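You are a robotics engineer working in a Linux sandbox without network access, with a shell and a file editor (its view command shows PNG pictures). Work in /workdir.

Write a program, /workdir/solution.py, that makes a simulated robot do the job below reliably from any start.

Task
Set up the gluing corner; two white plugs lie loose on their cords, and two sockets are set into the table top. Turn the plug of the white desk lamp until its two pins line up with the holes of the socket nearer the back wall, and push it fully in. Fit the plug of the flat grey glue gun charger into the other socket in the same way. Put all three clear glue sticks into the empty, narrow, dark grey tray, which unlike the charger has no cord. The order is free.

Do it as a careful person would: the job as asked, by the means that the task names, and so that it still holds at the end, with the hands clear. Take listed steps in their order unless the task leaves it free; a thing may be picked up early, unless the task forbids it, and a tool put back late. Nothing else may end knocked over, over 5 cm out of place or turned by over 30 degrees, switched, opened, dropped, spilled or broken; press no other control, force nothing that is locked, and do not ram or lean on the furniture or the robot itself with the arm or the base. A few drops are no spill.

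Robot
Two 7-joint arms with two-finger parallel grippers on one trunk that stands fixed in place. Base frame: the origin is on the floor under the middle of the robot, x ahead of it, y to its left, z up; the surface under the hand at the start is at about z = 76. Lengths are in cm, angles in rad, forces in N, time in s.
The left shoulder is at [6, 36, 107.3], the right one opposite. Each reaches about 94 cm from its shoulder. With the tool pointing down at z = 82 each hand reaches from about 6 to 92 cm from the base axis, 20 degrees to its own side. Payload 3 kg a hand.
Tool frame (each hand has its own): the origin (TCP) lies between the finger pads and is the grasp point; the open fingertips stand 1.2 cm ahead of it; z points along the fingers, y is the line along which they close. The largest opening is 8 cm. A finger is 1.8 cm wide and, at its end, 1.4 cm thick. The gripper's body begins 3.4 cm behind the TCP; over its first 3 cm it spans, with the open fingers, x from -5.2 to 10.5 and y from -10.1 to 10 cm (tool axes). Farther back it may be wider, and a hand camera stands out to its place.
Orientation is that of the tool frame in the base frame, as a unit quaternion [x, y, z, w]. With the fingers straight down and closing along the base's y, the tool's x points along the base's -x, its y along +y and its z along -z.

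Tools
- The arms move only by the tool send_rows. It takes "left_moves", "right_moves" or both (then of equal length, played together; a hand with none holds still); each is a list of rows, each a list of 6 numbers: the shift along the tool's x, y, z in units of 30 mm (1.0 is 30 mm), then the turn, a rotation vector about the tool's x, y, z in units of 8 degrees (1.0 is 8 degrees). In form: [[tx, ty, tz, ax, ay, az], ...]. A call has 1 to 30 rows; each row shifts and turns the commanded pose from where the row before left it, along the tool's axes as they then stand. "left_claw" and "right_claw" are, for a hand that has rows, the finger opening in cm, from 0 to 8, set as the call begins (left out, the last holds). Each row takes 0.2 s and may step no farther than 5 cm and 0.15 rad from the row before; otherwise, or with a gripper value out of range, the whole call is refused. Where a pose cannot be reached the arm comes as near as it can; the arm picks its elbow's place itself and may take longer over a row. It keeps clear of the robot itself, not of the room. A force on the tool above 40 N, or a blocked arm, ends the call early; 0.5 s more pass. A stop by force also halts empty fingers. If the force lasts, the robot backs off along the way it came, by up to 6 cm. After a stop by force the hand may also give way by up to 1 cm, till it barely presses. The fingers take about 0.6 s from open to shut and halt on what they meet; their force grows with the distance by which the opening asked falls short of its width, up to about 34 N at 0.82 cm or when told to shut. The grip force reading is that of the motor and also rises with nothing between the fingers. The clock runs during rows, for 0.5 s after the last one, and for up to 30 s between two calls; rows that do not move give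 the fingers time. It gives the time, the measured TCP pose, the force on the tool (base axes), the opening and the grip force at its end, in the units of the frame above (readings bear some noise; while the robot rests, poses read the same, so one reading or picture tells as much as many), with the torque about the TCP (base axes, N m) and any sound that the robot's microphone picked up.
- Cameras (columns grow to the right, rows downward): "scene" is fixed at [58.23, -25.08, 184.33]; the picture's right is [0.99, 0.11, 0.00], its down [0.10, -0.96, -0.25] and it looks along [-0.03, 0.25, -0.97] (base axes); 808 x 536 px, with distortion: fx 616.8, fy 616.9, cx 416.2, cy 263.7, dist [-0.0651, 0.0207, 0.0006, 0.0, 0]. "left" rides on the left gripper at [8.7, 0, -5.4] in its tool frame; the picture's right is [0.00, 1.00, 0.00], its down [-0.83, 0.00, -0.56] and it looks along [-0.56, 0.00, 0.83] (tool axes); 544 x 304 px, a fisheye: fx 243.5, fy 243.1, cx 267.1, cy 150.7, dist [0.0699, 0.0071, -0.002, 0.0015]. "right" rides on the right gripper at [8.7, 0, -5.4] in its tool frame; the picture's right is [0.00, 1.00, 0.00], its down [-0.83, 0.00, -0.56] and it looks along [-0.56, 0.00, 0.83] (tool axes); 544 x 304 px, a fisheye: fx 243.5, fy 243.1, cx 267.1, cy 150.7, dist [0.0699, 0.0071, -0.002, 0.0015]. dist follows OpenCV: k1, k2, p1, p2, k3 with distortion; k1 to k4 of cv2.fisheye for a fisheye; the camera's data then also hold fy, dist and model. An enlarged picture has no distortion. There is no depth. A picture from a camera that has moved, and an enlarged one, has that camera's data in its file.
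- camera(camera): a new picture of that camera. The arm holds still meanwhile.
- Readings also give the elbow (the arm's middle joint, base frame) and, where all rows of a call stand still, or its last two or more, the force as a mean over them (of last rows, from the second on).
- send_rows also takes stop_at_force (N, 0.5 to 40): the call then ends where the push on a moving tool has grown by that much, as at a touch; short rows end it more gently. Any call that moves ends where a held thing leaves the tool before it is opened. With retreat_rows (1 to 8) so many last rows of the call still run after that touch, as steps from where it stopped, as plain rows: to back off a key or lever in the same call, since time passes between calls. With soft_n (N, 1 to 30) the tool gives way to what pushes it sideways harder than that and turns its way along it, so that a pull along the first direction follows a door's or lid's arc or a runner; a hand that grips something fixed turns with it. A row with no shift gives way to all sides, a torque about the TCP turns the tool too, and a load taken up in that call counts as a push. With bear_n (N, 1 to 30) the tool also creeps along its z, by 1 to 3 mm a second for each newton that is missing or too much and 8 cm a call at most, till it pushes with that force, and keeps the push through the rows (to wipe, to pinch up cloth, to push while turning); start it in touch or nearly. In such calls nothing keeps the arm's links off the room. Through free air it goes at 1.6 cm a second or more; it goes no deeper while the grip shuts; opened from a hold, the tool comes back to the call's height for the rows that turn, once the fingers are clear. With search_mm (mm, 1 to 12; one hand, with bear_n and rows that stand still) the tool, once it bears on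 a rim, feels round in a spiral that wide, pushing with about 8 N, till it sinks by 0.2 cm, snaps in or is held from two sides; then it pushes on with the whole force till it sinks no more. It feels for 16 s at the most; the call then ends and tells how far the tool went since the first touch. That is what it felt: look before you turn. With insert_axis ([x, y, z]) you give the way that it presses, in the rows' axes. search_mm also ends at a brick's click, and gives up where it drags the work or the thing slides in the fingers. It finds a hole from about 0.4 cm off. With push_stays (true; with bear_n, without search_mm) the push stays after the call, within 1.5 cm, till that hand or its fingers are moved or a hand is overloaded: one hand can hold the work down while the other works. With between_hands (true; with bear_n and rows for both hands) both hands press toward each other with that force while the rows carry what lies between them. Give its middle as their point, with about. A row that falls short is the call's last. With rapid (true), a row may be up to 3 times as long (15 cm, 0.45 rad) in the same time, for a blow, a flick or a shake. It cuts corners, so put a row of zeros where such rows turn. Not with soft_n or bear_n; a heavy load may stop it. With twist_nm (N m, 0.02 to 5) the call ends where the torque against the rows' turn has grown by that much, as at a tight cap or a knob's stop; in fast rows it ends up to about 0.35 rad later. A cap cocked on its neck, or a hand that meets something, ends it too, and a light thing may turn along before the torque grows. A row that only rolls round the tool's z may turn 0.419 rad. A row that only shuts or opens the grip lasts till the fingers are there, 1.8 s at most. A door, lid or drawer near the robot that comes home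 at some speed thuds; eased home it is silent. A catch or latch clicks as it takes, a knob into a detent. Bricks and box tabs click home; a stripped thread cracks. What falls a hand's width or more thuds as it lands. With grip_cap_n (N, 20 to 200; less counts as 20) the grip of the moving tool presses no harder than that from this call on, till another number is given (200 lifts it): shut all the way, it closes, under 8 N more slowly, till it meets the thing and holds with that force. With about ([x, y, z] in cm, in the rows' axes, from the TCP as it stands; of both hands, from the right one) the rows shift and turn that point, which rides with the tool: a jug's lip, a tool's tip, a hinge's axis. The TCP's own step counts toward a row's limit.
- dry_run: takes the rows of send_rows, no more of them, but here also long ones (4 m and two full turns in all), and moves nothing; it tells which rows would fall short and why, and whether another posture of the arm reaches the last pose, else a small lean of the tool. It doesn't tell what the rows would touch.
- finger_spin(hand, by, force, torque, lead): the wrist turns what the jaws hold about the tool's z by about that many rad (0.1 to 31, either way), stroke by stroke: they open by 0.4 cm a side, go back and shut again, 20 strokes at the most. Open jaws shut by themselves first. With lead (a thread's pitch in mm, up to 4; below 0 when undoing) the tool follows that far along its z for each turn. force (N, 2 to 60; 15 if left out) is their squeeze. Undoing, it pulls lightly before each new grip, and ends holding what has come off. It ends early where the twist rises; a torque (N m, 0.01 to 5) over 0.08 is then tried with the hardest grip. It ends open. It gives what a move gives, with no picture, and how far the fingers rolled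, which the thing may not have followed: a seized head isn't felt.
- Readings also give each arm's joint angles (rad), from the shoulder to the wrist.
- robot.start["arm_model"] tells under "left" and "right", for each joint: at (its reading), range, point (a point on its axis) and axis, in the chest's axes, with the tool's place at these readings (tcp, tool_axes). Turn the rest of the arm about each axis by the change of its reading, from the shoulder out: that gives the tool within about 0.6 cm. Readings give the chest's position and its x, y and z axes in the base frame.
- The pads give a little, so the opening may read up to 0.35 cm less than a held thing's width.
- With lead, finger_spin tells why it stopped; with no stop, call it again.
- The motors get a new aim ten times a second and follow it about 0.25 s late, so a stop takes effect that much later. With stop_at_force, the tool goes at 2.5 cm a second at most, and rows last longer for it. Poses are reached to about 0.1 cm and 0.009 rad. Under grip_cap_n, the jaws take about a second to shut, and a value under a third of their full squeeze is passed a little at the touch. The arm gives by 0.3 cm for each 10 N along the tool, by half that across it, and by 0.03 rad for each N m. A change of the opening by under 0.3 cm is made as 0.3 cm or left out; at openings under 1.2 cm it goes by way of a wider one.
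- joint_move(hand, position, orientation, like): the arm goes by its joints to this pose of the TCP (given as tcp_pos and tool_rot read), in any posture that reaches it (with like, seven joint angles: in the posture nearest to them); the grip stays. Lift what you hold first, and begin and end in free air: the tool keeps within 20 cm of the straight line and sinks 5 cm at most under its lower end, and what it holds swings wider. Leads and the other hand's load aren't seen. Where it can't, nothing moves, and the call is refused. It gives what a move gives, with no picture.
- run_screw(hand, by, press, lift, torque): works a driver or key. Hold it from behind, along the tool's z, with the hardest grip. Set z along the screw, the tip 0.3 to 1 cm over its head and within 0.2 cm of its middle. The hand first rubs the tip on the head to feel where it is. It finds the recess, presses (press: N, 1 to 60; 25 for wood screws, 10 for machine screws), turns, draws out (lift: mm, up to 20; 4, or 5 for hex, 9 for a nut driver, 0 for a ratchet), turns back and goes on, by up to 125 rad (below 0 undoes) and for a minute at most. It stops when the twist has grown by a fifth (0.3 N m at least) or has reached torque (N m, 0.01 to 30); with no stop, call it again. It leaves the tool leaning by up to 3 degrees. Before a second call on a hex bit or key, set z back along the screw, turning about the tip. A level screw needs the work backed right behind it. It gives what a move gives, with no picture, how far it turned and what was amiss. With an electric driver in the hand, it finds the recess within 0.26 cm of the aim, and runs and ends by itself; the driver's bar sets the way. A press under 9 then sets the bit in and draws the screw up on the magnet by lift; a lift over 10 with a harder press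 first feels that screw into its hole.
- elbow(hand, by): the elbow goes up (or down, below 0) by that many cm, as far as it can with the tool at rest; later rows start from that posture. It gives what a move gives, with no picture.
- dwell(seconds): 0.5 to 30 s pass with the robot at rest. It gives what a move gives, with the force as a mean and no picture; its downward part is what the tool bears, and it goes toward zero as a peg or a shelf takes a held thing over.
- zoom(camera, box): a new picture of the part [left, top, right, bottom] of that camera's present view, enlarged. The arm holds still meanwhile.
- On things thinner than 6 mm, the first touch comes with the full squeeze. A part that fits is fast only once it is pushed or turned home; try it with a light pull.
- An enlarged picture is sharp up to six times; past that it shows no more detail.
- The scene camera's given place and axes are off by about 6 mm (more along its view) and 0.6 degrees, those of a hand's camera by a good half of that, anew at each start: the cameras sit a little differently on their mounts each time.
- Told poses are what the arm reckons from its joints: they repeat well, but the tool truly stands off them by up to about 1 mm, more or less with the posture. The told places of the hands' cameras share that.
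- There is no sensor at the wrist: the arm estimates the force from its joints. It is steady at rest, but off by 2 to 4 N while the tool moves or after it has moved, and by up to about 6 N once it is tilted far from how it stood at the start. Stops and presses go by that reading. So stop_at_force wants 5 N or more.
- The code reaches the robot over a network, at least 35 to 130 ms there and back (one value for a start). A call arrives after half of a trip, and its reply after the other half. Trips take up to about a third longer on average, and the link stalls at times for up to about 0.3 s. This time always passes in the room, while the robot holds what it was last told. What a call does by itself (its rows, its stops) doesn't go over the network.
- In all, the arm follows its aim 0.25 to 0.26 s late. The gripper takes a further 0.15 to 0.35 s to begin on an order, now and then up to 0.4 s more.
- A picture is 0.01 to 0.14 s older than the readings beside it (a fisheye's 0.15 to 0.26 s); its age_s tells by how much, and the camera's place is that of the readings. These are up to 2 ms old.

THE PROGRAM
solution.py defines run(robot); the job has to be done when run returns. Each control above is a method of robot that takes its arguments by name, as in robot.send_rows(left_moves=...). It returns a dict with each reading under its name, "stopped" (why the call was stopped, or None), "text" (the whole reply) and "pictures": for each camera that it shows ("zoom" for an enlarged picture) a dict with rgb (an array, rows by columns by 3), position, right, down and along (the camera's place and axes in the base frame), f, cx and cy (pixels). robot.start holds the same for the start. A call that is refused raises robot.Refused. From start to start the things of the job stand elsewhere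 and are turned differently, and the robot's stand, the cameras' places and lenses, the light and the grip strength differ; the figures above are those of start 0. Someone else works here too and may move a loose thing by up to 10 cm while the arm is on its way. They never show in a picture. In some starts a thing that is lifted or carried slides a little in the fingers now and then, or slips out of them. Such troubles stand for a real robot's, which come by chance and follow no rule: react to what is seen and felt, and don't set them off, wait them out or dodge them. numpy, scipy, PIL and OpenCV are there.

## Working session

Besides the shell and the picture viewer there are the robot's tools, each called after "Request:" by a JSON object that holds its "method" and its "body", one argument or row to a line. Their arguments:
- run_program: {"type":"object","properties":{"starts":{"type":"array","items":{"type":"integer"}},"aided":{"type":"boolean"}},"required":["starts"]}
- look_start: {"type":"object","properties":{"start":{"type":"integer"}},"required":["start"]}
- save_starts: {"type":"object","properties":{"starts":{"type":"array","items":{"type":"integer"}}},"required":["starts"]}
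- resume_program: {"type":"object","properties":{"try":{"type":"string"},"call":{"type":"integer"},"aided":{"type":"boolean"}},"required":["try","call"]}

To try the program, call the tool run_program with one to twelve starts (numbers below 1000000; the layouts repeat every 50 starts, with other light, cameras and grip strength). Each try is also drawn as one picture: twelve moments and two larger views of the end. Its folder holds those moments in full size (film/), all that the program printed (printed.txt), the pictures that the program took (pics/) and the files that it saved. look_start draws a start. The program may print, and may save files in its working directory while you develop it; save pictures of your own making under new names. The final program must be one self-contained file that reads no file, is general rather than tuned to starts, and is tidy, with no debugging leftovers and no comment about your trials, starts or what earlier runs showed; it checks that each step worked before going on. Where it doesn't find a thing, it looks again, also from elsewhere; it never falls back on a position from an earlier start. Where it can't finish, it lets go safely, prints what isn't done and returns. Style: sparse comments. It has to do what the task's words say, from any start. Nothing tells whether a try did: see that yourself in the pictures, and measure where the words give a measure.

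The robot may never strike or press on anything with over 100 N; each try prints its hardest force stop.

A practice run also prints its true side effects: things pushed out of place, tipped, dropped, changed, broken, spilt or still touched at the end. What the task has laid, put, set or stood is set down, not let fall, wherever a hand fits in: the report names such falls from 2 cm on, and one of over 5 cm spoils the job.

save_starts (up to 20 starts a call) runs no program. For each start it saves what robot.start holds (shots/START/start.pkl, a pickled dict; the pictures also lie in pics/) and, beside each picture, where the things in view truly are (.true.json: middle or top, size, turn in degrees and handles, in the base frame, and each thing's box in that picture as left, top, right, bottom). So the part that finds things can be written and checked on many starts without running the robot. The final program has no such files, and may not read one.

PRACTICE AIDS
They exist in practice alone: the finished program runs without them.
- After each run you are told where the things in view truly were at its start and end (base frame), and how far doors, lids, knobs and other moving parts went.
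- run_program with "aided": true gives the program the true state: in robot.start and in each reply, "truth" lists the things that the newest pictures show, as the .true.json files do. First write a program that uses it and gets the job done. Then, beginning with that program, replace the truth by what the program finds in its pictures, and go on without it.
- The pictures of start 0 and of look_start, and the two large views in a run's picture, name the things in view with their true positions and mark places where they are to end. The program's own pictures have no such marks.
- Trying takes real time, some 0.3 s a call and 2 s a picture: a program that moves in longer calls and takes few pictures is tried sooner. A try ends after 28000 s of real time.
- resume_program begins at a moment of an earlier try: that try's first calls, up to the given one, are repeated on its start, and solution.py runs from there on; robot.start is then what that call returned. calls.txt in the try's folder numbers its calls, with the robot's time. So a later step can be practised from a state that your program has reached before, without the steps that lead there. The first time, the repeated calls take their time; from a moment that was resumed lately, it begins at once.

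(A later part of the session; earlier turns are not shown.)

```bash
cd /workdir && cat src/e_find.py
```

```text
# ---------------------------------------------------------------- finding things

SOCKET_SPACING = 19.5
PLATE_HALF = np.array([4.2, 4.2])
PLATE_Z = TABLE_Z + 0.9
HOLES = np.array([[0, -0.95, 0], [0, 0.95, 0]])
TRAY_HALF = np.array([6.5, 3.0, 0.9])
CHARGER_HALF = np.array([5.9, 3.3, 1.05])
CHARGER_RIMS = [((5.9, 3.3), -1.0), ((5.9, 3.3), 0.1), ((4.9, 2.85), 1.05), ((4.55, 2.5), 1.05)]
STICK_HALF, STICK_RADIUS = 5.0, 0.35
# Edges of a finger's black pad, y counted from its gripping face.
PAD_EDGES = np.array([[[0.88, 0.1, 0.93], [0.88, 0.93, 0.93]], [[0.88, 0.93, 0.73], [0.88, 0.93, -0.58]],
                      [[-0.88, 0.1, -0.58], [-0.88, 0.8, -0.58]], [[0.88, 0.8, -0.58], [-0.88, 0.8, -0.58]]])


class Pose:
    def __init__(self, centre, frame, score=0.0):
        self.centre, self.frame, self.score = np.array(centre, float), frame, score

    def world(self, local):
        return self.centre + np.asarray(local, float) @ self.frame.T

    def carrying(self, other):
        return Pose(self.world(other.centre), self.frame @ other.frame, other.score)

    def inverse(self):
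        return Pose(self.local(np.zeros(3)), self.frame.T, self.score)

    def raised(self, height):
        return Pose(self.centre + height * UP, self.frame, self.score)

    def local(self, points):
        return (np.asarray(points, float) - self.centre) @ self.frame

    @property
    def tilt(self):
        return np.arccos(np.clip(self.frame[2, 2], -1, 1))


def rectangle(half, spacing, trim=0.0):
    """Points round a level rectangle, with their outward normals."""
    points, normals = [], []
    for axis, sign in itertools.product((0, 1), (-1, 1)):
        length = half[1 - axis] - trim
        for t in np.linspace(-length, length, int(2 * length / spacing) + 2):
            normals.append(sign * np.eye(3)[axis])
            points.append(normals[-1] * half[axis] + t * np.eye(3)[1 - axis])
    return np.array(points), np.array(normals)


def outline_maps(top, outline, angles, blur, floor, image=None):
    """For each angle, how clearly a light (above 0) or dark shape lies round each pixel."""
    gy, gx = np.gradient(top.blurred(blur, image))
    level = np.hypot(gx, gy) + floor * top.step / blur
    points, normals = outline
    reach = int(norm(points).max() / top.step) + 2
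    maps = []
    for angle in angles:
        turn = yawed(angle - top.angle)
        at = np.rint(points @ turn.T / top.step).astype(int) + reach
        total = 0
        for slope, share in zip((gx, gy), (normals @ turn.T).T):
            kernel = np.zeros((2 * reach + 1,) * 2, np.float32)
            np.add.at(kernel, (at[:, 1], at[:, 0]), -share / len(points))
            total = total + cv2.filter2D(slope / level, -1, kernel, borderType=cv2.BORDER_CONSTANT)
        maps.append(total)
    return np.array(maps)


def filled_maps(top, half, angles, image):
    """For each angle, the mean of an image over an oblong round each pixel."""
    reach = int(norm(half[:2]) / top.step) + 1
    y, x = np.mgrid[-reach:reach + 1, -reach:reach + 1] * top.step
    kernels = [(np.abs(np.dstack([x, y]) @ yawed(angle - top.angle)[:2, :2]) < half[:2]).all(2) for angle in angles]
    return np.array([cv2.filter2D(image.astype(np.float32), -1, kernel / kernel.sum()) for kernel in kernels])


def peaks(top, maps, angles, apart, count):
    """The best places of a stack of score maps, as level poses."""
    best, found = maps.max(0) * top.seen, []
    for _ in range(count):
        row, column = np.unravel_index(best.argmax(), best.shape)
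        if best[row, column] <= 0:
            break
        angle = angles[maps[:, row, column].argmax()]
        found.append(Pose(top.world([column, row]), yawed(angle), best[row, column]))
        cv2.circle(best, (int(column), int(row)), int(apart / top.step), 0, -1)
    return found


def table_candidates(views):
    """Likely places of the pair of sockets, as poses at the far one with x toward the wall."""
    top = TopView(views, [0, 0, PLATE_Z], 0.0, (25, 115), (-105, 75), 0.3)
    angles = np.radians(np.arange(-80, 81, 2.5))
    maps = np.maximum(outline_maps(top, rectangle(PLATE_HALF, top.step, 0.4), angles, 0.3, 0.01), 0)
    maps += np.clip(top.blurred(2.0) - top.blurred(0.7), 0, 0.05) * 3 * (maps > 0.15)
    for k, angle in enumerate(angles):
        shift = heading(angle)[1::-1] * SOCKET_SPACING / top.step
        near = ndimage.shift(maps[k], np.rint(shift), order=0)
        maps[k] = np.sqrt(maps[k] * near)
    return peaks(top, maps, angles, 5.0, 4)


def fit_socket(view, guess, reach):
    """Refines a socket's place by its plate, its ring and its holes."""
    edge_map = EdgeMap(view, guess.centre, 6.5 + reach)
    points, normals = rectangle(PLATE_HALF - 0.05, 0.8, 0.8)
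    points[:, 2] = -0.1
    round_ = heading(np.linspace(0, 2 * np.pi, 16, endpoint=False))
    points = np.concatenate([points, 2.5 * round_, *(hole + 0.28 * round_ for hole in HOLES)])
    tangents = np.cross(UP, np.concatenate([normals, round_, round_, round_]))
    dark = cv2.GaussianBlur(edge_map.grey, (0, 0), 0.7 / edge_map.step)
    dark -= cv2.GaussianBlur(edge_map.grey, (0, 0), 0.15 / edge_map.step)

    def score(x, slack):
        turn, centre = inv(guess.frame @ yawed(x[:, 2])), guess.centre + x[:, None] * [1, 1, 0]
        holes = sample(dark, edge_map.project(centre + HOLES @ turn))
        outline = edge_map.support(centre + points @ turn, tangents @ turn, slack)
        return outline.mean(1) + 0.3 * np.tanh(holes).mean(1)

    line = np.arange(-reach, reach + 0.01, 0.2)
    x = np.array(list(itertools.product(line, line, (-0.04, 0, 0.04))))
    x = x[np.argsort(-score(x, 0.2))[:3]]
    x, _ = climb(lambda x: score(x, 0.1), x, [0.08, 0.08, 0.02])
    x, value = climb(lambda x: score(x, 0), x[:1], [0.03, 0.03, 0.01])
    return Pose(guess.centre + x[0] * [1, 1, 0], guess.frame @ yawed(x[0, 2]), value[0])


def table_view(views, table, z, step, along=(-74, 9), across=(-14, 64)):
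    return TopView(views, [*table.centre[:2], z], bearing(table.frame[:, 0]), along, across, step)


def box_candidates(top, free):
    """Dark, bluish oblongs like the tray and the charger, each with how dark it is inside."""
    angles = np.radians(np.arange(0, 180, 3.0))
    half = (TRAY_HALF + CHARGER_HALF) / 2
    grey, blue = (image - np.median(image[free & top.seen]) for image in (top.grey, top.blurred(0.2, top.blue)))
    tinted = np.clip(blue / 0.05, 0, 1) * np.clip((0.4 - blue) / 0.1, 0, 1)
    maps = -outline_maps(top, rectangle(half, top.step, 0.4), angles, 0.4, 0.06, grey - 3 * np.clip(blue, -0.05, 0.15))
    maps *= filled_maps(top, half - 0.8, angles, tinted) * free
    inside, outside = (rectangle(half + grow, 0.5)[0] for grow in (-1.2, 2.5))
    found = [box for box in peaks(top, maps, angles, 3.0, 5) if box.score > 0.3]
    for box in found:
        box.dark = (np.percentile(sample(grey, top.pixels(box.world(outside))), 65)
                    - np.percentile(sample(grey, top.pixels(box.world(inside))), 30))
    return found


def spot(view, points, size):
    """How much darker than its surroundings the darkest of these places is."""
    blur = size / view.pixel(points.reshape(-1, 3)[0])
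    px = view.project(points)
    return (sample(view.log_grey(3 * blur), px) - sample(view.log_grey(blur), px)).max(-1)


def lamp_candidates(top):
    """The lamp's round foot, x toward its key."""
    round_ = heading(np.linspace(0, 2 * np.pi, 200, endpoint=False))
    maps = outline_maps(top, (7.6 * round_, round_), [0], 0.35, 0.015)
    dark = top.blurred(1.5) - top.blurred(0.5)
    lamps = peaks(top, maps, [0.0], 4.0, 1)
    for lamp in lamps:
        key = np.max([sample(dark, top.pixels(lamp.world(r * round_))) for r in (4.5, 5, 5.5)], 0).argmax()
        lamp.centre, lamp.frame = lamp.centre - 2 * UP, yawed(bearing(round_[key]))
    return lamps


def fit_level(score, guess, reach):
    """Refines a level pose by a score of (centres, frames, slack)."""
    def value(slack):
        return lambda x: score(guess.centre + x[:, None, :3], inv(guess.frame @ yawed(x[:, 3])), slack)

    along, across = (np.arange(-far, far + 0.01, 0.25) for far in reach)
    x = np.array(list(itertools.product(along, across, [0], (-0.06, -0.03, 0, 0.03, 0.06))))
    x = x[np.argsort(-value(0.25)(x))[:6]]
    x, _ = climb(value(0.12), x, [0.12, 0.12, 0, 0.015])
    x, values = climb(value(0), x[:3], [0.05, 0.05, 0, 0.008])
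    return Pose(guess.centre + x[0, :3], guess.frame @ yawed(x[0, 3]), values[0])


def fit_tray(view, guess, reach):
    """Refines the tray's pose; the score is the share of its outline that parts dark from light."""
    points, normals = rectangle(TRAY_HALF, 0.4, 0.6)
    walls_in_sight = dot(guess.local(view.position) - points, normals) > 0
    points[:, 2] = np.where(walls_in_sight, -1, 1) * TRAY_HALF[2]
    grey = view.log_grey(0.06 / view.pixel(guess.centre))

    def score(centres, turns, slack):
        outer, inner = (sample(grey, view.project(centres + (points + at * normals) @ turns))
                        for at in (0.2 + slack, -0.2 - slack))
        return np.clip((outer - inner) / 0.4, 0, 1).mean(1)

    return fit_level(score, guess, reach)


def fit_charger(view, guess):
    """The charger's pose, x toward its cord: the end without the dot. Its two brass contacts score."""
    edge_map = EdgeMap(view, guess.centre, 9.0)
    parts = [rectangle(half, 0.7, 0.6) for half, _ in CHARGER_RIMS]
    points = np.concatenate([part[0] + z * UP for part, (_, z) in zip(parts, CHARGER_RIMS)])
    tangents = np.cross(UP, np.concatenate([part[1] for part in parts]))
    charger = fit_level(lambda centres, turns, slack:
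                        edge_map.support(centres + points @ turns, tangents @ turns, slack).mean(1), guess, (1, 1))
    top = TopView([view], charger.centre, bearing(charger.frame[:, 0]), (-4, 4), (-2, 2), 0.05)
    brass = top.blurred(0.4, top.blue) - top.blurred(0.08, top.blue)
    contacts = np.minimum(brass[20:60, 36:76], 0.06) + np.minimum(brass[20:60, 84:124], 0.06)
    evidence = max(contacts.max() - 3 * np.percentile(np.abs(brass), 85), 0) / 0.12
    near = np.array(list(itertools.product(np.arange(5.1, 5.9, 0.1), np.arange(-0.4, 0.5, 0.1), [0.1])))
    front, back = (spot(view, charger.world(near * [side, 1, 1]), 0.1) for side in (1, -1))
    return Pose(charger.centre, charger.frame @ yawed(np.pi * (front > back)), charger.score + 0.6 * evidence)


# The ways a plug can lie, as its pitch and its roll about the cord.
PLUG_LIES = [(-0.45, 0), (0, 0), (0.45, 0), (0, 1.1), (0, -1.1), (0, 1.57), (0, -1.57), (0, np.pi)]


def plug_candidates(top, free, count):
    angles = np.radians(np.arange(0, 180, 10.0))
    maps = outline_maps(top, rectangle(PLUG_HALF, top.step, 0.4), angles, 0.2, 0.004)
    rough = np.abs(top.blurred(0.1) - top.blurred(0.3))
    maps -= np.minimum(8 * top.blurred(0.6, rough), 0.2)
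    grey, blue = (top.blurred(0.6, image) - np.median(image[free]) for image in (top.grey, top.blue))
    return peaks(top, maps * (free & (grey > -0.3) & (np.abs(blue) < 0.055)), angles, 3.0, count)


def fit_plug(view, guess, reach, floor, known=None):
    """Finds the pose of a loose plug near a point, upright or fallen.

    floor gives the height under a place; a known turn counts where the picture hides the cord's sleeve."""
    edge_map = EdgeMap(view, guess, 4.8 + reach)

    def pose(x):
        frames = yawed(x[:, 2]) @ rot(x[:, 3:4] * [1, 0, 0]) @ rot(x[:, 4:5] * [0, 1, 0])
        points, height = guess + x[:, :2] @ edge_map.axes[:2], rest_height(frames) + x[:, 5]
        return view.at_height(points, floor(view.at_height(points, TABLE_Z + 0.4 + height)) + height), frames

    def score(shape, slack):
        return lambda x: (shape.match(edge_map, *pose(x), slack) - 0.06 * x[:, 3] ** 2
                          - np.minimum(0.15 * x[:, 4] ** 2, 0.04) - 0.015 * np.log1p((x[:, 5] / 0.25) ** 2)
                          - (0 if known is None else 0.12 * (np.cos(x[:, 2] - known) < 0.7)))

    line = np.arange(-reach, reach + 0.01, 0.4)
    yaws = np.arange(24) * np.pi / 12
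    starts = []
    for lie, quarter in itertools.product(PLUG_LIES, np.split(yaws, 4)):
        x = np.array([(a, b, yaw, *lie, 0) for a in line for b in line for yaw in quarter])
        starts.append(x[score(ROUGH_PLUG, 0.4)(x).argmax()])
    x, _ = climb(score(ROUGH_PLUG, 0.25), starts, [0.2, 0.2, 0.1, 0.2, 0.12, 0.1], 5, 30)
    x, _ = climb(score(ROUGH_PLUG, 0.15), x[:14], [0.1, 0.1, 0.06, 0.1, 0.08, 0.15], 5)
    x, _ = climb(score(FINE_PLUG, 0.08), x[:7], [0.06, 0.06, 0.04, 0.08, 0.08, 0.3], 8)
    x, values = climb(score(FINE_PLUG, 0), x[:3], [0.02, 0.02, 0.015, 0.03, 0.03, 0.15], 8)
    centres, frames = pose(x)
    return Pose(centres[0], frames[0], values[0])


def fit_plugged(view, socket):
    """The pose of a plug whose pins are in a socket's holes, however deep."""
    edge_map = EdgeMap(view, socket.centre + 2 * UP, 5.5)

    def pose(x):
        return socket.world(SEATED + x[:, :3]), socket.frame @ yawed(x[:, 3])

    def score(slack):
        return lambda x: (FINE_PLUG.match(edge_map, *pose(x), slack, PLATE_Z + 0.1) - 0.3 * norm(x[:, :2]) ** 2
                          - np.abs(x[:, 2] - np.clip(x[:, 2], -0.1, PIN_LENGTH)) - np.cos(x[:, 3]) ** 2)

    x = [(0, 0, height, turn) for height in (0, 0.5, 1.0, 1.5) for turn in (np.pi / 2, -np.pi / 2)]
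    x, _ = climb(score(0.12), x, [0.12, 0.12, 0.15, 0.02])
    x, values = climb(score(0), x[:4], [0.04, 0.04, 0.08, 0.01], 8)
    centres, frames = pose(x)
    return Pose(centres[0], frames[0], values[0])


def fit_held_plug(view, tool, guess, floor=-np.inf, felt=None):
    """A plug's pose in the tool frame; the pads leave it free only in their own plane.

    Seen from above, the outline tells little of its pitch: that comes from the guess, or from
    where the pins were felt along the x of a pose."""
    edge_map = EdgeMap(view, tool.world(guess.centre), 4.6, 0.35)
    flush = rot(np.cross(guess.frame[:, 0], [0, np.sign(guess.frame[1, 0]), 0])) @ guess.frame
    from_above = unit(tool.carrying(guess).local(view.position))[2] > 0.8

    def pose(x):
        return guess.centre * [1, 0, 1] + x[:, :3], rot(x[:, 3:]) @ flush

    def score(shape, slack):
        def value(x):
            centres, frames = pose(x)
            doubt = np.log1p((x / [1.5, 0.2, 1.5, 0.06, 0.12 if from_above and not felt else 0.7, 0.06]) ** 2).sum(1)
            if felt:
                doubt += (felt.local(tool.world(centres + frames @ PIN_ENDS))[:, 0] / 0.25) ** 2
            return shape.match(edge_map, tool.world(centres), tool.frame @ frames, slack, floor) - 0.03 * doubt
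        return value

    line = np.arange(-1.5, 1.51, 0.15)
    pitches = np.radians(np.arange(-40, 41, 5))
    x = np.array(list(itertools.product(line, [0], line, [0], pitches, [0])))
    values = score(ROUGH_PLUG, 0.15)(x).reshape(-1, len(pitches))
    x = x.reshape(-1, len(pitches), 6)[values.argmax(0), np.arange(len(pitches))]
    x, _ = climb(score(FINE_PLUG, 0.08), x, [0.08, 0.05, 0.08, 0.03, 0.04, 0.03], 9)
    x, values = climb(score(FINE_PLUG, 0), x[:6], [0.03, 0.02, 0.03, 0.005, 0.02, 0.005], 12, 60, 0.8)
    centres, frames = pose(x)
    return Pose(centres[0], frames[0], values[0])


def faint_marks(top, free):
    """Fine detail of the plain surface, and a mask of where the surface is plain."""
    scaled = np.clip((top.grey - np.median(top.grey[free])) * 100 + 170, 0, 255).astype(np.uint8)
    coarse = cv2.medianBlur(scaled, 2 * int(1.0 / top.step) + 1)
    jump = cv2.morphologyEx(coarse, cv2.MORPH_GRADIENT, np.ones((2 * int(0.2 / top.step) + 1,) * 2))
    tint = top.blurred(0.15, top.blue)
    plain = free & top.seen & (jump < 11) & (np.abs(scaled - coarse.astype(int)) < 28)
    plain &= ndimage.binary_erosion(np.abs(tint - np.percentile(tint[free], 65)) < 0.08, border_value=1,
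                                    iterations=int(0.2 / top.step) + 1)
    parts, _ = ndimage.label(plain)
    plain &= (np.bincount(parts.ravel()) * top.step ** 2 > 15)[parts]
    weight = plain.astype(np.float32)
    fine, wide = (top.blurred(cm, top.grey * weight) / (top.blurred(cm, weight) + 1e-6) for cm in (0.08, 0.35))
    return (fine - wide) * weight, weight


def stick_candidates(top, free, angles, count):
    """Faint straight marks that are as long as a glue stick and end there."""
    fine, weight = faint_marks(top, free)
    if not weight.any():
        return []
    noise = np.median(np.abs(fine[weight > 0]))
    height, width = fine.shape
    size = int(np.hypot(height, width))
    cells = lambda cm: int(round(cm / top.step))
    across = lambda image: cv2.blur(image, (1, cells(0.55) * 2 + 1))
    maps = []
    for angle in angles:
        warp = cv2.getRotationMatrix2D((width / 2, height / 2), np.degrees(angle - top.angle), 1)
        warp[:, 2] += (size - np.array([width, height])) / 2
        piece, valid = (cv2.blur(cv2.warpAffine(image, warp, (size, size)), (cells(1.0) * 2 + 1, 1))
                        for image in (fine, weight))
        inner, known = ([np.roll(image, cells(at), 1) for at in (-4, -2, 0, 2, 4)] for image in (piece, valid))
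        mean, share = sum(inner) / np.maximum(sum(known), 3), across(sum(known) / 5)
        power = across(mean * mean)
        misfit = across(sum((part - mean * w) ** 2 for part, w in zip(inner, known))) / 5
        beyond = sum(np.abs(across(np.roll(piece, cells(at), 1) * mean)) for at in (-6.4, 6.4))
        beside = np.minimum(np.roll(power, cells(1.3), 0), np.roll(power, -cells(1.3), 0))
        value = (power - misfit - beyond) / (power + 2 * beside + noise ** 2 + (power / 0.04) ** 2 + 1e-9)
        value *= power / (cv2.dilate(power, np.ones((cells(2), 1))) + 1e-12) * np.minimum(share + 0.1, 1)
        maps.append(cv2.warpAffine(value, warp, (width, height), flags=cv2.WARP_INVERSE_MAP | 1) * free)
    found = []
    for stick in peaks(top, np.array(maps), angles, 1.2, 4 * count):
        if all(segment_gap(stick, other) > 1.0 for other in found):
            found.append(stick)
    return found[:count]


def segment_gap(a, b):
    """Mean distance of one stick's middle part from another stick's line."""
    local = b.local(a.world(np.outer((-2, 0, 2), [1, 0, 0])))
    return box_distance(local[:, :2], np.array([STICK_HALF, 0])).mean()


def fit_stick(view, guess):
    """Refines a stick's place; the score tells how crisp and how well bounded its mark is."""
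    step = 0.05
    top = TopView([view], guess.centre, bearing(guess.frame[:, 0]), (-9, 9.01), (-3, 3.01), step)
    fine, weight = faint_marks(top, top.seen)
    along, across = np.arange(-180, 181) * step, np.arange(-40, 41) * step

    def strip(image, slope):
        px = np.stack(np.broadcast_arrays(along + 9, across[:, None] + 3 + slope * along), -1)
        return sample(image, px / step)

    def profile(patch, valid, span):
        return (patch * valid)[:, span].sum(1) / (valid[:, span].sum(1) + 10)

    middle, core = np.abs(along) < 4, np.abs(across) < 1.0
    slope = max(np.linspace(-0.08, 0.08, 33),
                key=lambda s: norm(np.diff(profile(strip(fine, s), strip(weight, s), middle))[core[1:]]))
    patch, valid = strip(fine, slope), strip(weight, slope)
    shape = profile(patch, valid, middle)
    crisp = shape - ndimage.gaussian_filter1d(shape, 0.1 / step)
    energy = ndimage.uniform_filter1d(crisp ** 2, int(0.9 / step))
    offset = across[(ndimage.gaussian_filter1d(energy, 4) * core).argmax()]
    near = np.abs(across - offset) < 0.6
    presence = crisp[near] @ patch[near] / (crisp[near] @ shape[near] + 1e-12)
    evidence = np.clip(presence - 0.5, -0.6, 0.6) * valid[near].mean(0) ** 2
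    fit = ndimage.uniform_filter1d(evidence, int(2 * STICK_HALF / step) + 1, mode="constant")
    shift = along[(fit - 0.001 * along ** 2 - (np.abs(along) > 2)).argmax()]
    inside = np.abs(along - shift) < STICK_HALF
    ends = np.abs(np.abs(along - shift) - STICK_HALF - 1.5) < 1.2
    known = valid[near].mean(0) ** 2
    bounded = (evidence[inside].sum() / (known[inside].sum() + 1)
               - (evidence + 0.5 * known)[ends].sum() / (known[ends].sum() + 1))
    floor = np.median(np.abs(crisp[np.abs(across - offset) > 0.9])) + 1e-4
    yellow = strip(np.log((top.rgb[..., 1] + 6) / (top.rgb[..., 2] + 6)), slope)
    sides = [(np.abs(across - offset - s) < 0.3)[:, None] & inside & (valid > 0.9) for s in (-1, 1)]
    border = abs(np.median(yellow[sides[0]]) - np.median(yellow[sides[1]])) if min(map(np.sum, sides)) > 500 else 0
    score = min(crisp[near].std() / floor / 7, shape[near].std() / 0.01, bounded / 0.35, 0.02 / (border + 1e-6), 1)
    return Pose(guess.world([shift, offset + slope * shift, 0]), guess.frame @ yawed(slope), score)
```

```bash
cd /workdir && cat dev/dbg.py dev/replay.py dev/sv.py dev/lg.sh dev/sum.sh dev/ed.py dev/build.py; ls -la runs/021_start338 runs/021_start341; nproc; free -g
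```

```text
import re as _re, time as _time
_S = {"clock": 0, "n": 0, "truth": None, "pic": 0}


def _fmt(x):
    if isinstance(x, np.ndarray): return "[" + " ".join(_fmt(v) for v in x) + "]"
    if isinstance(x, (float, np.floating)): return f"{x:.2f}"
    if isinstance(x, (list, tuple)): return "(" + " ".join(_fmt(v) for v in x) + ")"
    return str(x)


def note(*a):
    with open("log.txt", "a") as f:
        f.write(f"[{_S['n']} {_S['clock']:.0f}s] " + " ".join(_fmt(x) for x in a) + "\n")


def note_call(name, arguments, reply):
    _S["n"] += 1
    _S["clock"] = reply.get("clock", _S["clock"])
    if reply.get("truth"): _S["truth"] = reply["truth"]
    if reply.get("stopped"): note("   stopped:", reply["stopped"][:110])
    for line in reply["text"].split("\n"):
        if name not in ("zoom", "camera") and not line.startswith(("left_", "right_", "chest", "clock", "right joints", "left joints", "stopped in", "stops so far", "hardest press")):
            note("   text:", line[:200])


def check(name, centre, frame=None):
    things = [t for t in _S["truth"] or [] if t["name"].endswith(name) and "centre" in t and t.get("size")]
    if not things: return
    t = min(things, key=lambda t: norm(np.array(t["centre"]) - centre))
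    extra = [] if frame is None else ["yaw err", wrap(np.degrees(bearing(frame[:, 0])) - t["yaw"], 360 if "plug" in name else 180), "tilt", np.degrees(np.arccos(min(frame[2, 2], 1))), "true", t["tilt"]]
    note("      TRUTH", t["name"], "err", centre - t["centre"], "z", t["centre"][2], *extra)


def _plain(x):
    if isinstance(x, View):
        return ("view", {**{k: v for k, v in vars(x).items() if k not in ("rgb", "cache")}, "key": int(x.rgb[::7, ::11].astype(int).sum())})
    if isinstance(x, Pose): return ("pose", (x.centre, x.frame, x.score))
    if isinstance(x, Scene): return ("scene", {k: _plain(v) for k, v in vars(x).items()})
    if isinstance(x, dict): return ("dict", {k: _plain(v) for k, v in x.items()})
    if isinstance(x, (list, tuple)): return ("list", [_plain(v) for v in x])
    return ("raw", x)


def dump(kind, **things):
    import pickle
    with open("dump.pkl", "ab") as f:
        pickle.dump((kind, _S["n"], _S["truth"], _plain(things)), f)
import sys,time,pickle,types; sys.path.insert(0,'/workdir/dev')
from data import *
exec(src())
def note(*a): pass
check=dump=note_call=note
np.set_printoptions(precision=2,suppress=True,linewidth=170)
def records(pattern,kinds):
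    for run in sorted(glob.glob(f'/workdir/runs/{pattern}')):
        if not os.path.exists(run+'/dump.pkl'): continue
        if not os.path.exists(run+'/keys.json'):
            json.dump({int(cv2.imread(f)[::7,::11].astype(int).sum()):f for f in glob.glob(run+'/pics/*.png')},open(run+'/keys.json','w'))
        keys=json.load(open(run+'/keys.json'))
        def make(x):
            t,v=x
            if t=='view':
                o=View.__new__(View); vars(o).update(v); o.cache={}; o.file=keys[str(v['key'])]; o.rgb=cv2.imread(o.file)[...,::-1].copy(); return o
            if t=='pose': return Pose(*v)
            if t=='scene':
                o=Scene(make(v['table'])); vars(o).update({k:make(w) for k,w in v.items()}); return o
            if t=='dict': return {k:make(w) for k,w in v.items()}
            if t=='list': return [make(w) for w in v]
            return v
        with open(run+'/dump.pkl','rb') as f:
            while True:
                try: kind,n,tr,things=pickle.load(f)
                except EOFError: break
                if kind in kinds:
                    r=types.SimpleNamespace(**make(things)); r.kind,r.n,r.truth,r.run=kind,n,tr or [],os.path.basename(run); r.start=int(run.split('start')[-1]); yield r
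def nearest(r,name,p):
    T=[t for t in r.truth if t['name'].endswith(name) and 'centre' in t and t.get('size')]
    return min(T,key=lambda t:norm(np.array(t['centre'])-p)) if T else None
def draw_plug(view,pose,img=None,colour=(0,0,255)):
    img=view.rgb[...,::-1].copy() if img is None else img
    pts,w=FINE_PLUG.outline(pose.local(view.position)[None])[:2]
    for p in view.project(pose.world(pts[0][w[0]>0])): cv2.circle(img,(int(round(p[0])),int(round(p[1]))),1,colour,-1)
    return img
def sheet(imgs,cols,size=(400,400),out='/workdir/dev/a.png'):
    imgs=[cv2.resize(i,size,interpolation=cv2.INTER_AREA) for i in imgs]; imgs+=[imgs[0]*0]*(-len(imgs)%cols)
    cv2.imwrite(out,np.vstack([np.hstack(imgs[i:i+cols]) for i in range(0,len(imgs),cols)]))
def label(img,text,s=0.8): cv2.putText(img,str(text),(5,int(28*s)),0,s,(0,255,255),2); return img
# sv.py RUNPATTERN [indices] : top views of the surveys, with what was recognised
from replay import *
imgs=[]; want=[int(a) for a in sys.argv[2].split(',')] if len(sys.argv)>2 and sys.argv[2]!='all' else None
ur=eval(sys.argv[3]) if len(sys.argv)>3 else (-62,10,-16,36)
runs={}
for r in records(sys.argv[1],['survey']): runs.setdefault(r.run,[]).append(r)
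for R in runs.values():
  for k in (want if want else range(len(R))):
    if k>=len(R): continue
    r=R[k]; S=r.scene; top=table_view(r.views,S.table,77.5,0.09,ur[:2],ur[2:])
    im=np.clip(top.rgb*150/np.median(top.rgb),0,255).astype(np.uint8)[...,::-1].copy()
    P=lambda p:tuple(int(v) for v in top.pixels(p))
    for n,c in zip(PLUGS,((0,0,255),(255,0,0))):
        if n in S.plugs:
            cv2.line(im,P(S.plugs[n].centre),P(S.plugs[n].world([0,-2,0])),c,2)
            for q in S.cords[n][::3]: cv2.circle(im,P(q),2,c,-1)
        if n in S.devices: cv2.circle(im,P(S.outlet(n)),6,c,1)
    if S.tray: cv2.circle(im,P(S.tray.centre),5,(0,255,0),2)
    for s in S.sticks: cv2.circle(im,P(s.centre),8,(0,255,0),1)
    imgs.append(label(im[::-1].copy(),'%d/%d'%(r.start,r.n)))
h,w=imgs[0].shape[:2]; cols=int(sys.argv[4]) if len(sys.argv)>4 else 2; W=1560//cols
sheet(imgs,cols,(W,W*h//w))
#!/bin/bash
# lg.sh RUN [from-pattern]: the plug part of a log
f=$(ls -d /workdir/runs/$1*| head -1)/log.txt
sed -n "/STEP ${2:-\(lamp\|charger\)}/,\$p" $f | grep -v "\] push \|\] boxes\|\] sticks\|\] windings\|TRUTH socket" | sed 's/      TRUTH craft/ T/; s/      TRUTH glue gun/ T/; s/stopped: stopped in//; s/(right hand): the force on the tool//' | cut -c1-${3:-150}
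#!/bin/bash
# sum.sh BATCH: steps and setbacks of each run
for d in /workdir/runs/$1*; do echo "== $(basename $d): $(grep "STEP\|SETBACK\|\] pivot \|passed its limit\|left the tool\|press lean\|searched" $d/log.txt | sed 's/^\[\([0-9]*\) [0-9]*s\] */\1:/; s/STEP //; s/SETBACK /!/; s/stopped:.*limit at \([0-9]*\) N.*/\1N/; s/stopped:.*left the tool.*/SLIP/; s/pivot tilt.*/pivot/; s/press lean.*/press/' | tr '\n' ' ')"; grep -h "Not done\|Giving\|Error" $d/printed.txt; done
import os; os.chdir('/workdir')
def sub(p,a,b,n=1):
    s=open(p).read(); assert s.count(a)>=1,(p,a); open(p,'w').write(s.replace(a,b) if n==0 else s.replace(a,b,n))
def between(p,a,b,new):
    s=open(p).read(); i=s.index(a); j=s.index(b,i) if b else len(s); open(p,'w').write(s[:i]+new+s[j:])
A,B,C,D,E,F,G,H,I,J=['src/'+n+'.py' for n in 'a_geom b_kin c_cam d_fit e_find f_cord g_robot h_plan i_scene j_job'.split()]
import sys,glob
s=''.join(open(f).read() for f in sorted(glob.glob('/workdir/src/*.py')))
if 'final' in sys.argv: s=''.join(l for l in s.splitlines(True) if not l.rstrip().endswith('# dbg'))
else: s+=open('/workdir/dev/dbg.py').read()
compile(s,'solution.py','exec')
open('/workdir/solution.py','w').write(s); print(len(s.splitlines()),'lines')
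runs/021_start338:
total 1940
drwxr-xr-x  2 agent agent    4096 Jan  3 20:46 .
drwxr-xr-x 83 agent agent    4096 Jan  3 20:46 ..
-rw-r--r--  1 agent agent    5924 Jan  1  1970 calls.txt
-rw-r--r--  1 agent agent  345159 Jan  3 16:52 dump.pkl
-rw-r--r--  1 agent agent 1474101 Jan  1  1970 film.png
-rw-r--r--  1 agent agent   24353 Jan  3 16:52 log.txt
-rw-r--r--  1 agent agent     682 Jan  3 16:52 printed.txt
-rw-r--r--  1 agent agent  118575 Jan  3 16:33 solution.py

runs/021_start341:
total 1800
drwxr-xr-x  2 agent agent    4096 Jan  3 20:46 .
drwxr-xr-x 83 agent agent    4096 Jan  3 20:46 ..
-rw-r--r--  1 agent agent    3937 Jan  1  1970 calls.txt
-rw-r--r--  1 agent agent  187735 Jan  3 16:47 dump.pkl
-rw-r--r--  1 agent agent 1501369 Jan  1  1970 film.png
-rw-r--r--  1 agent agent   12948 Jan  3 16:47 log.txt
-rw-r--r--  1 agent agent     152 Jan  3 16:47 printed.txt
-rw-r--r--  1 agent agent  118575 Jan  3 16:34 solution.py
2
               total        used        free      shared  buff/cache   available
Mem:               3           0           3           0           0           3
Swap:              0           0           0
```

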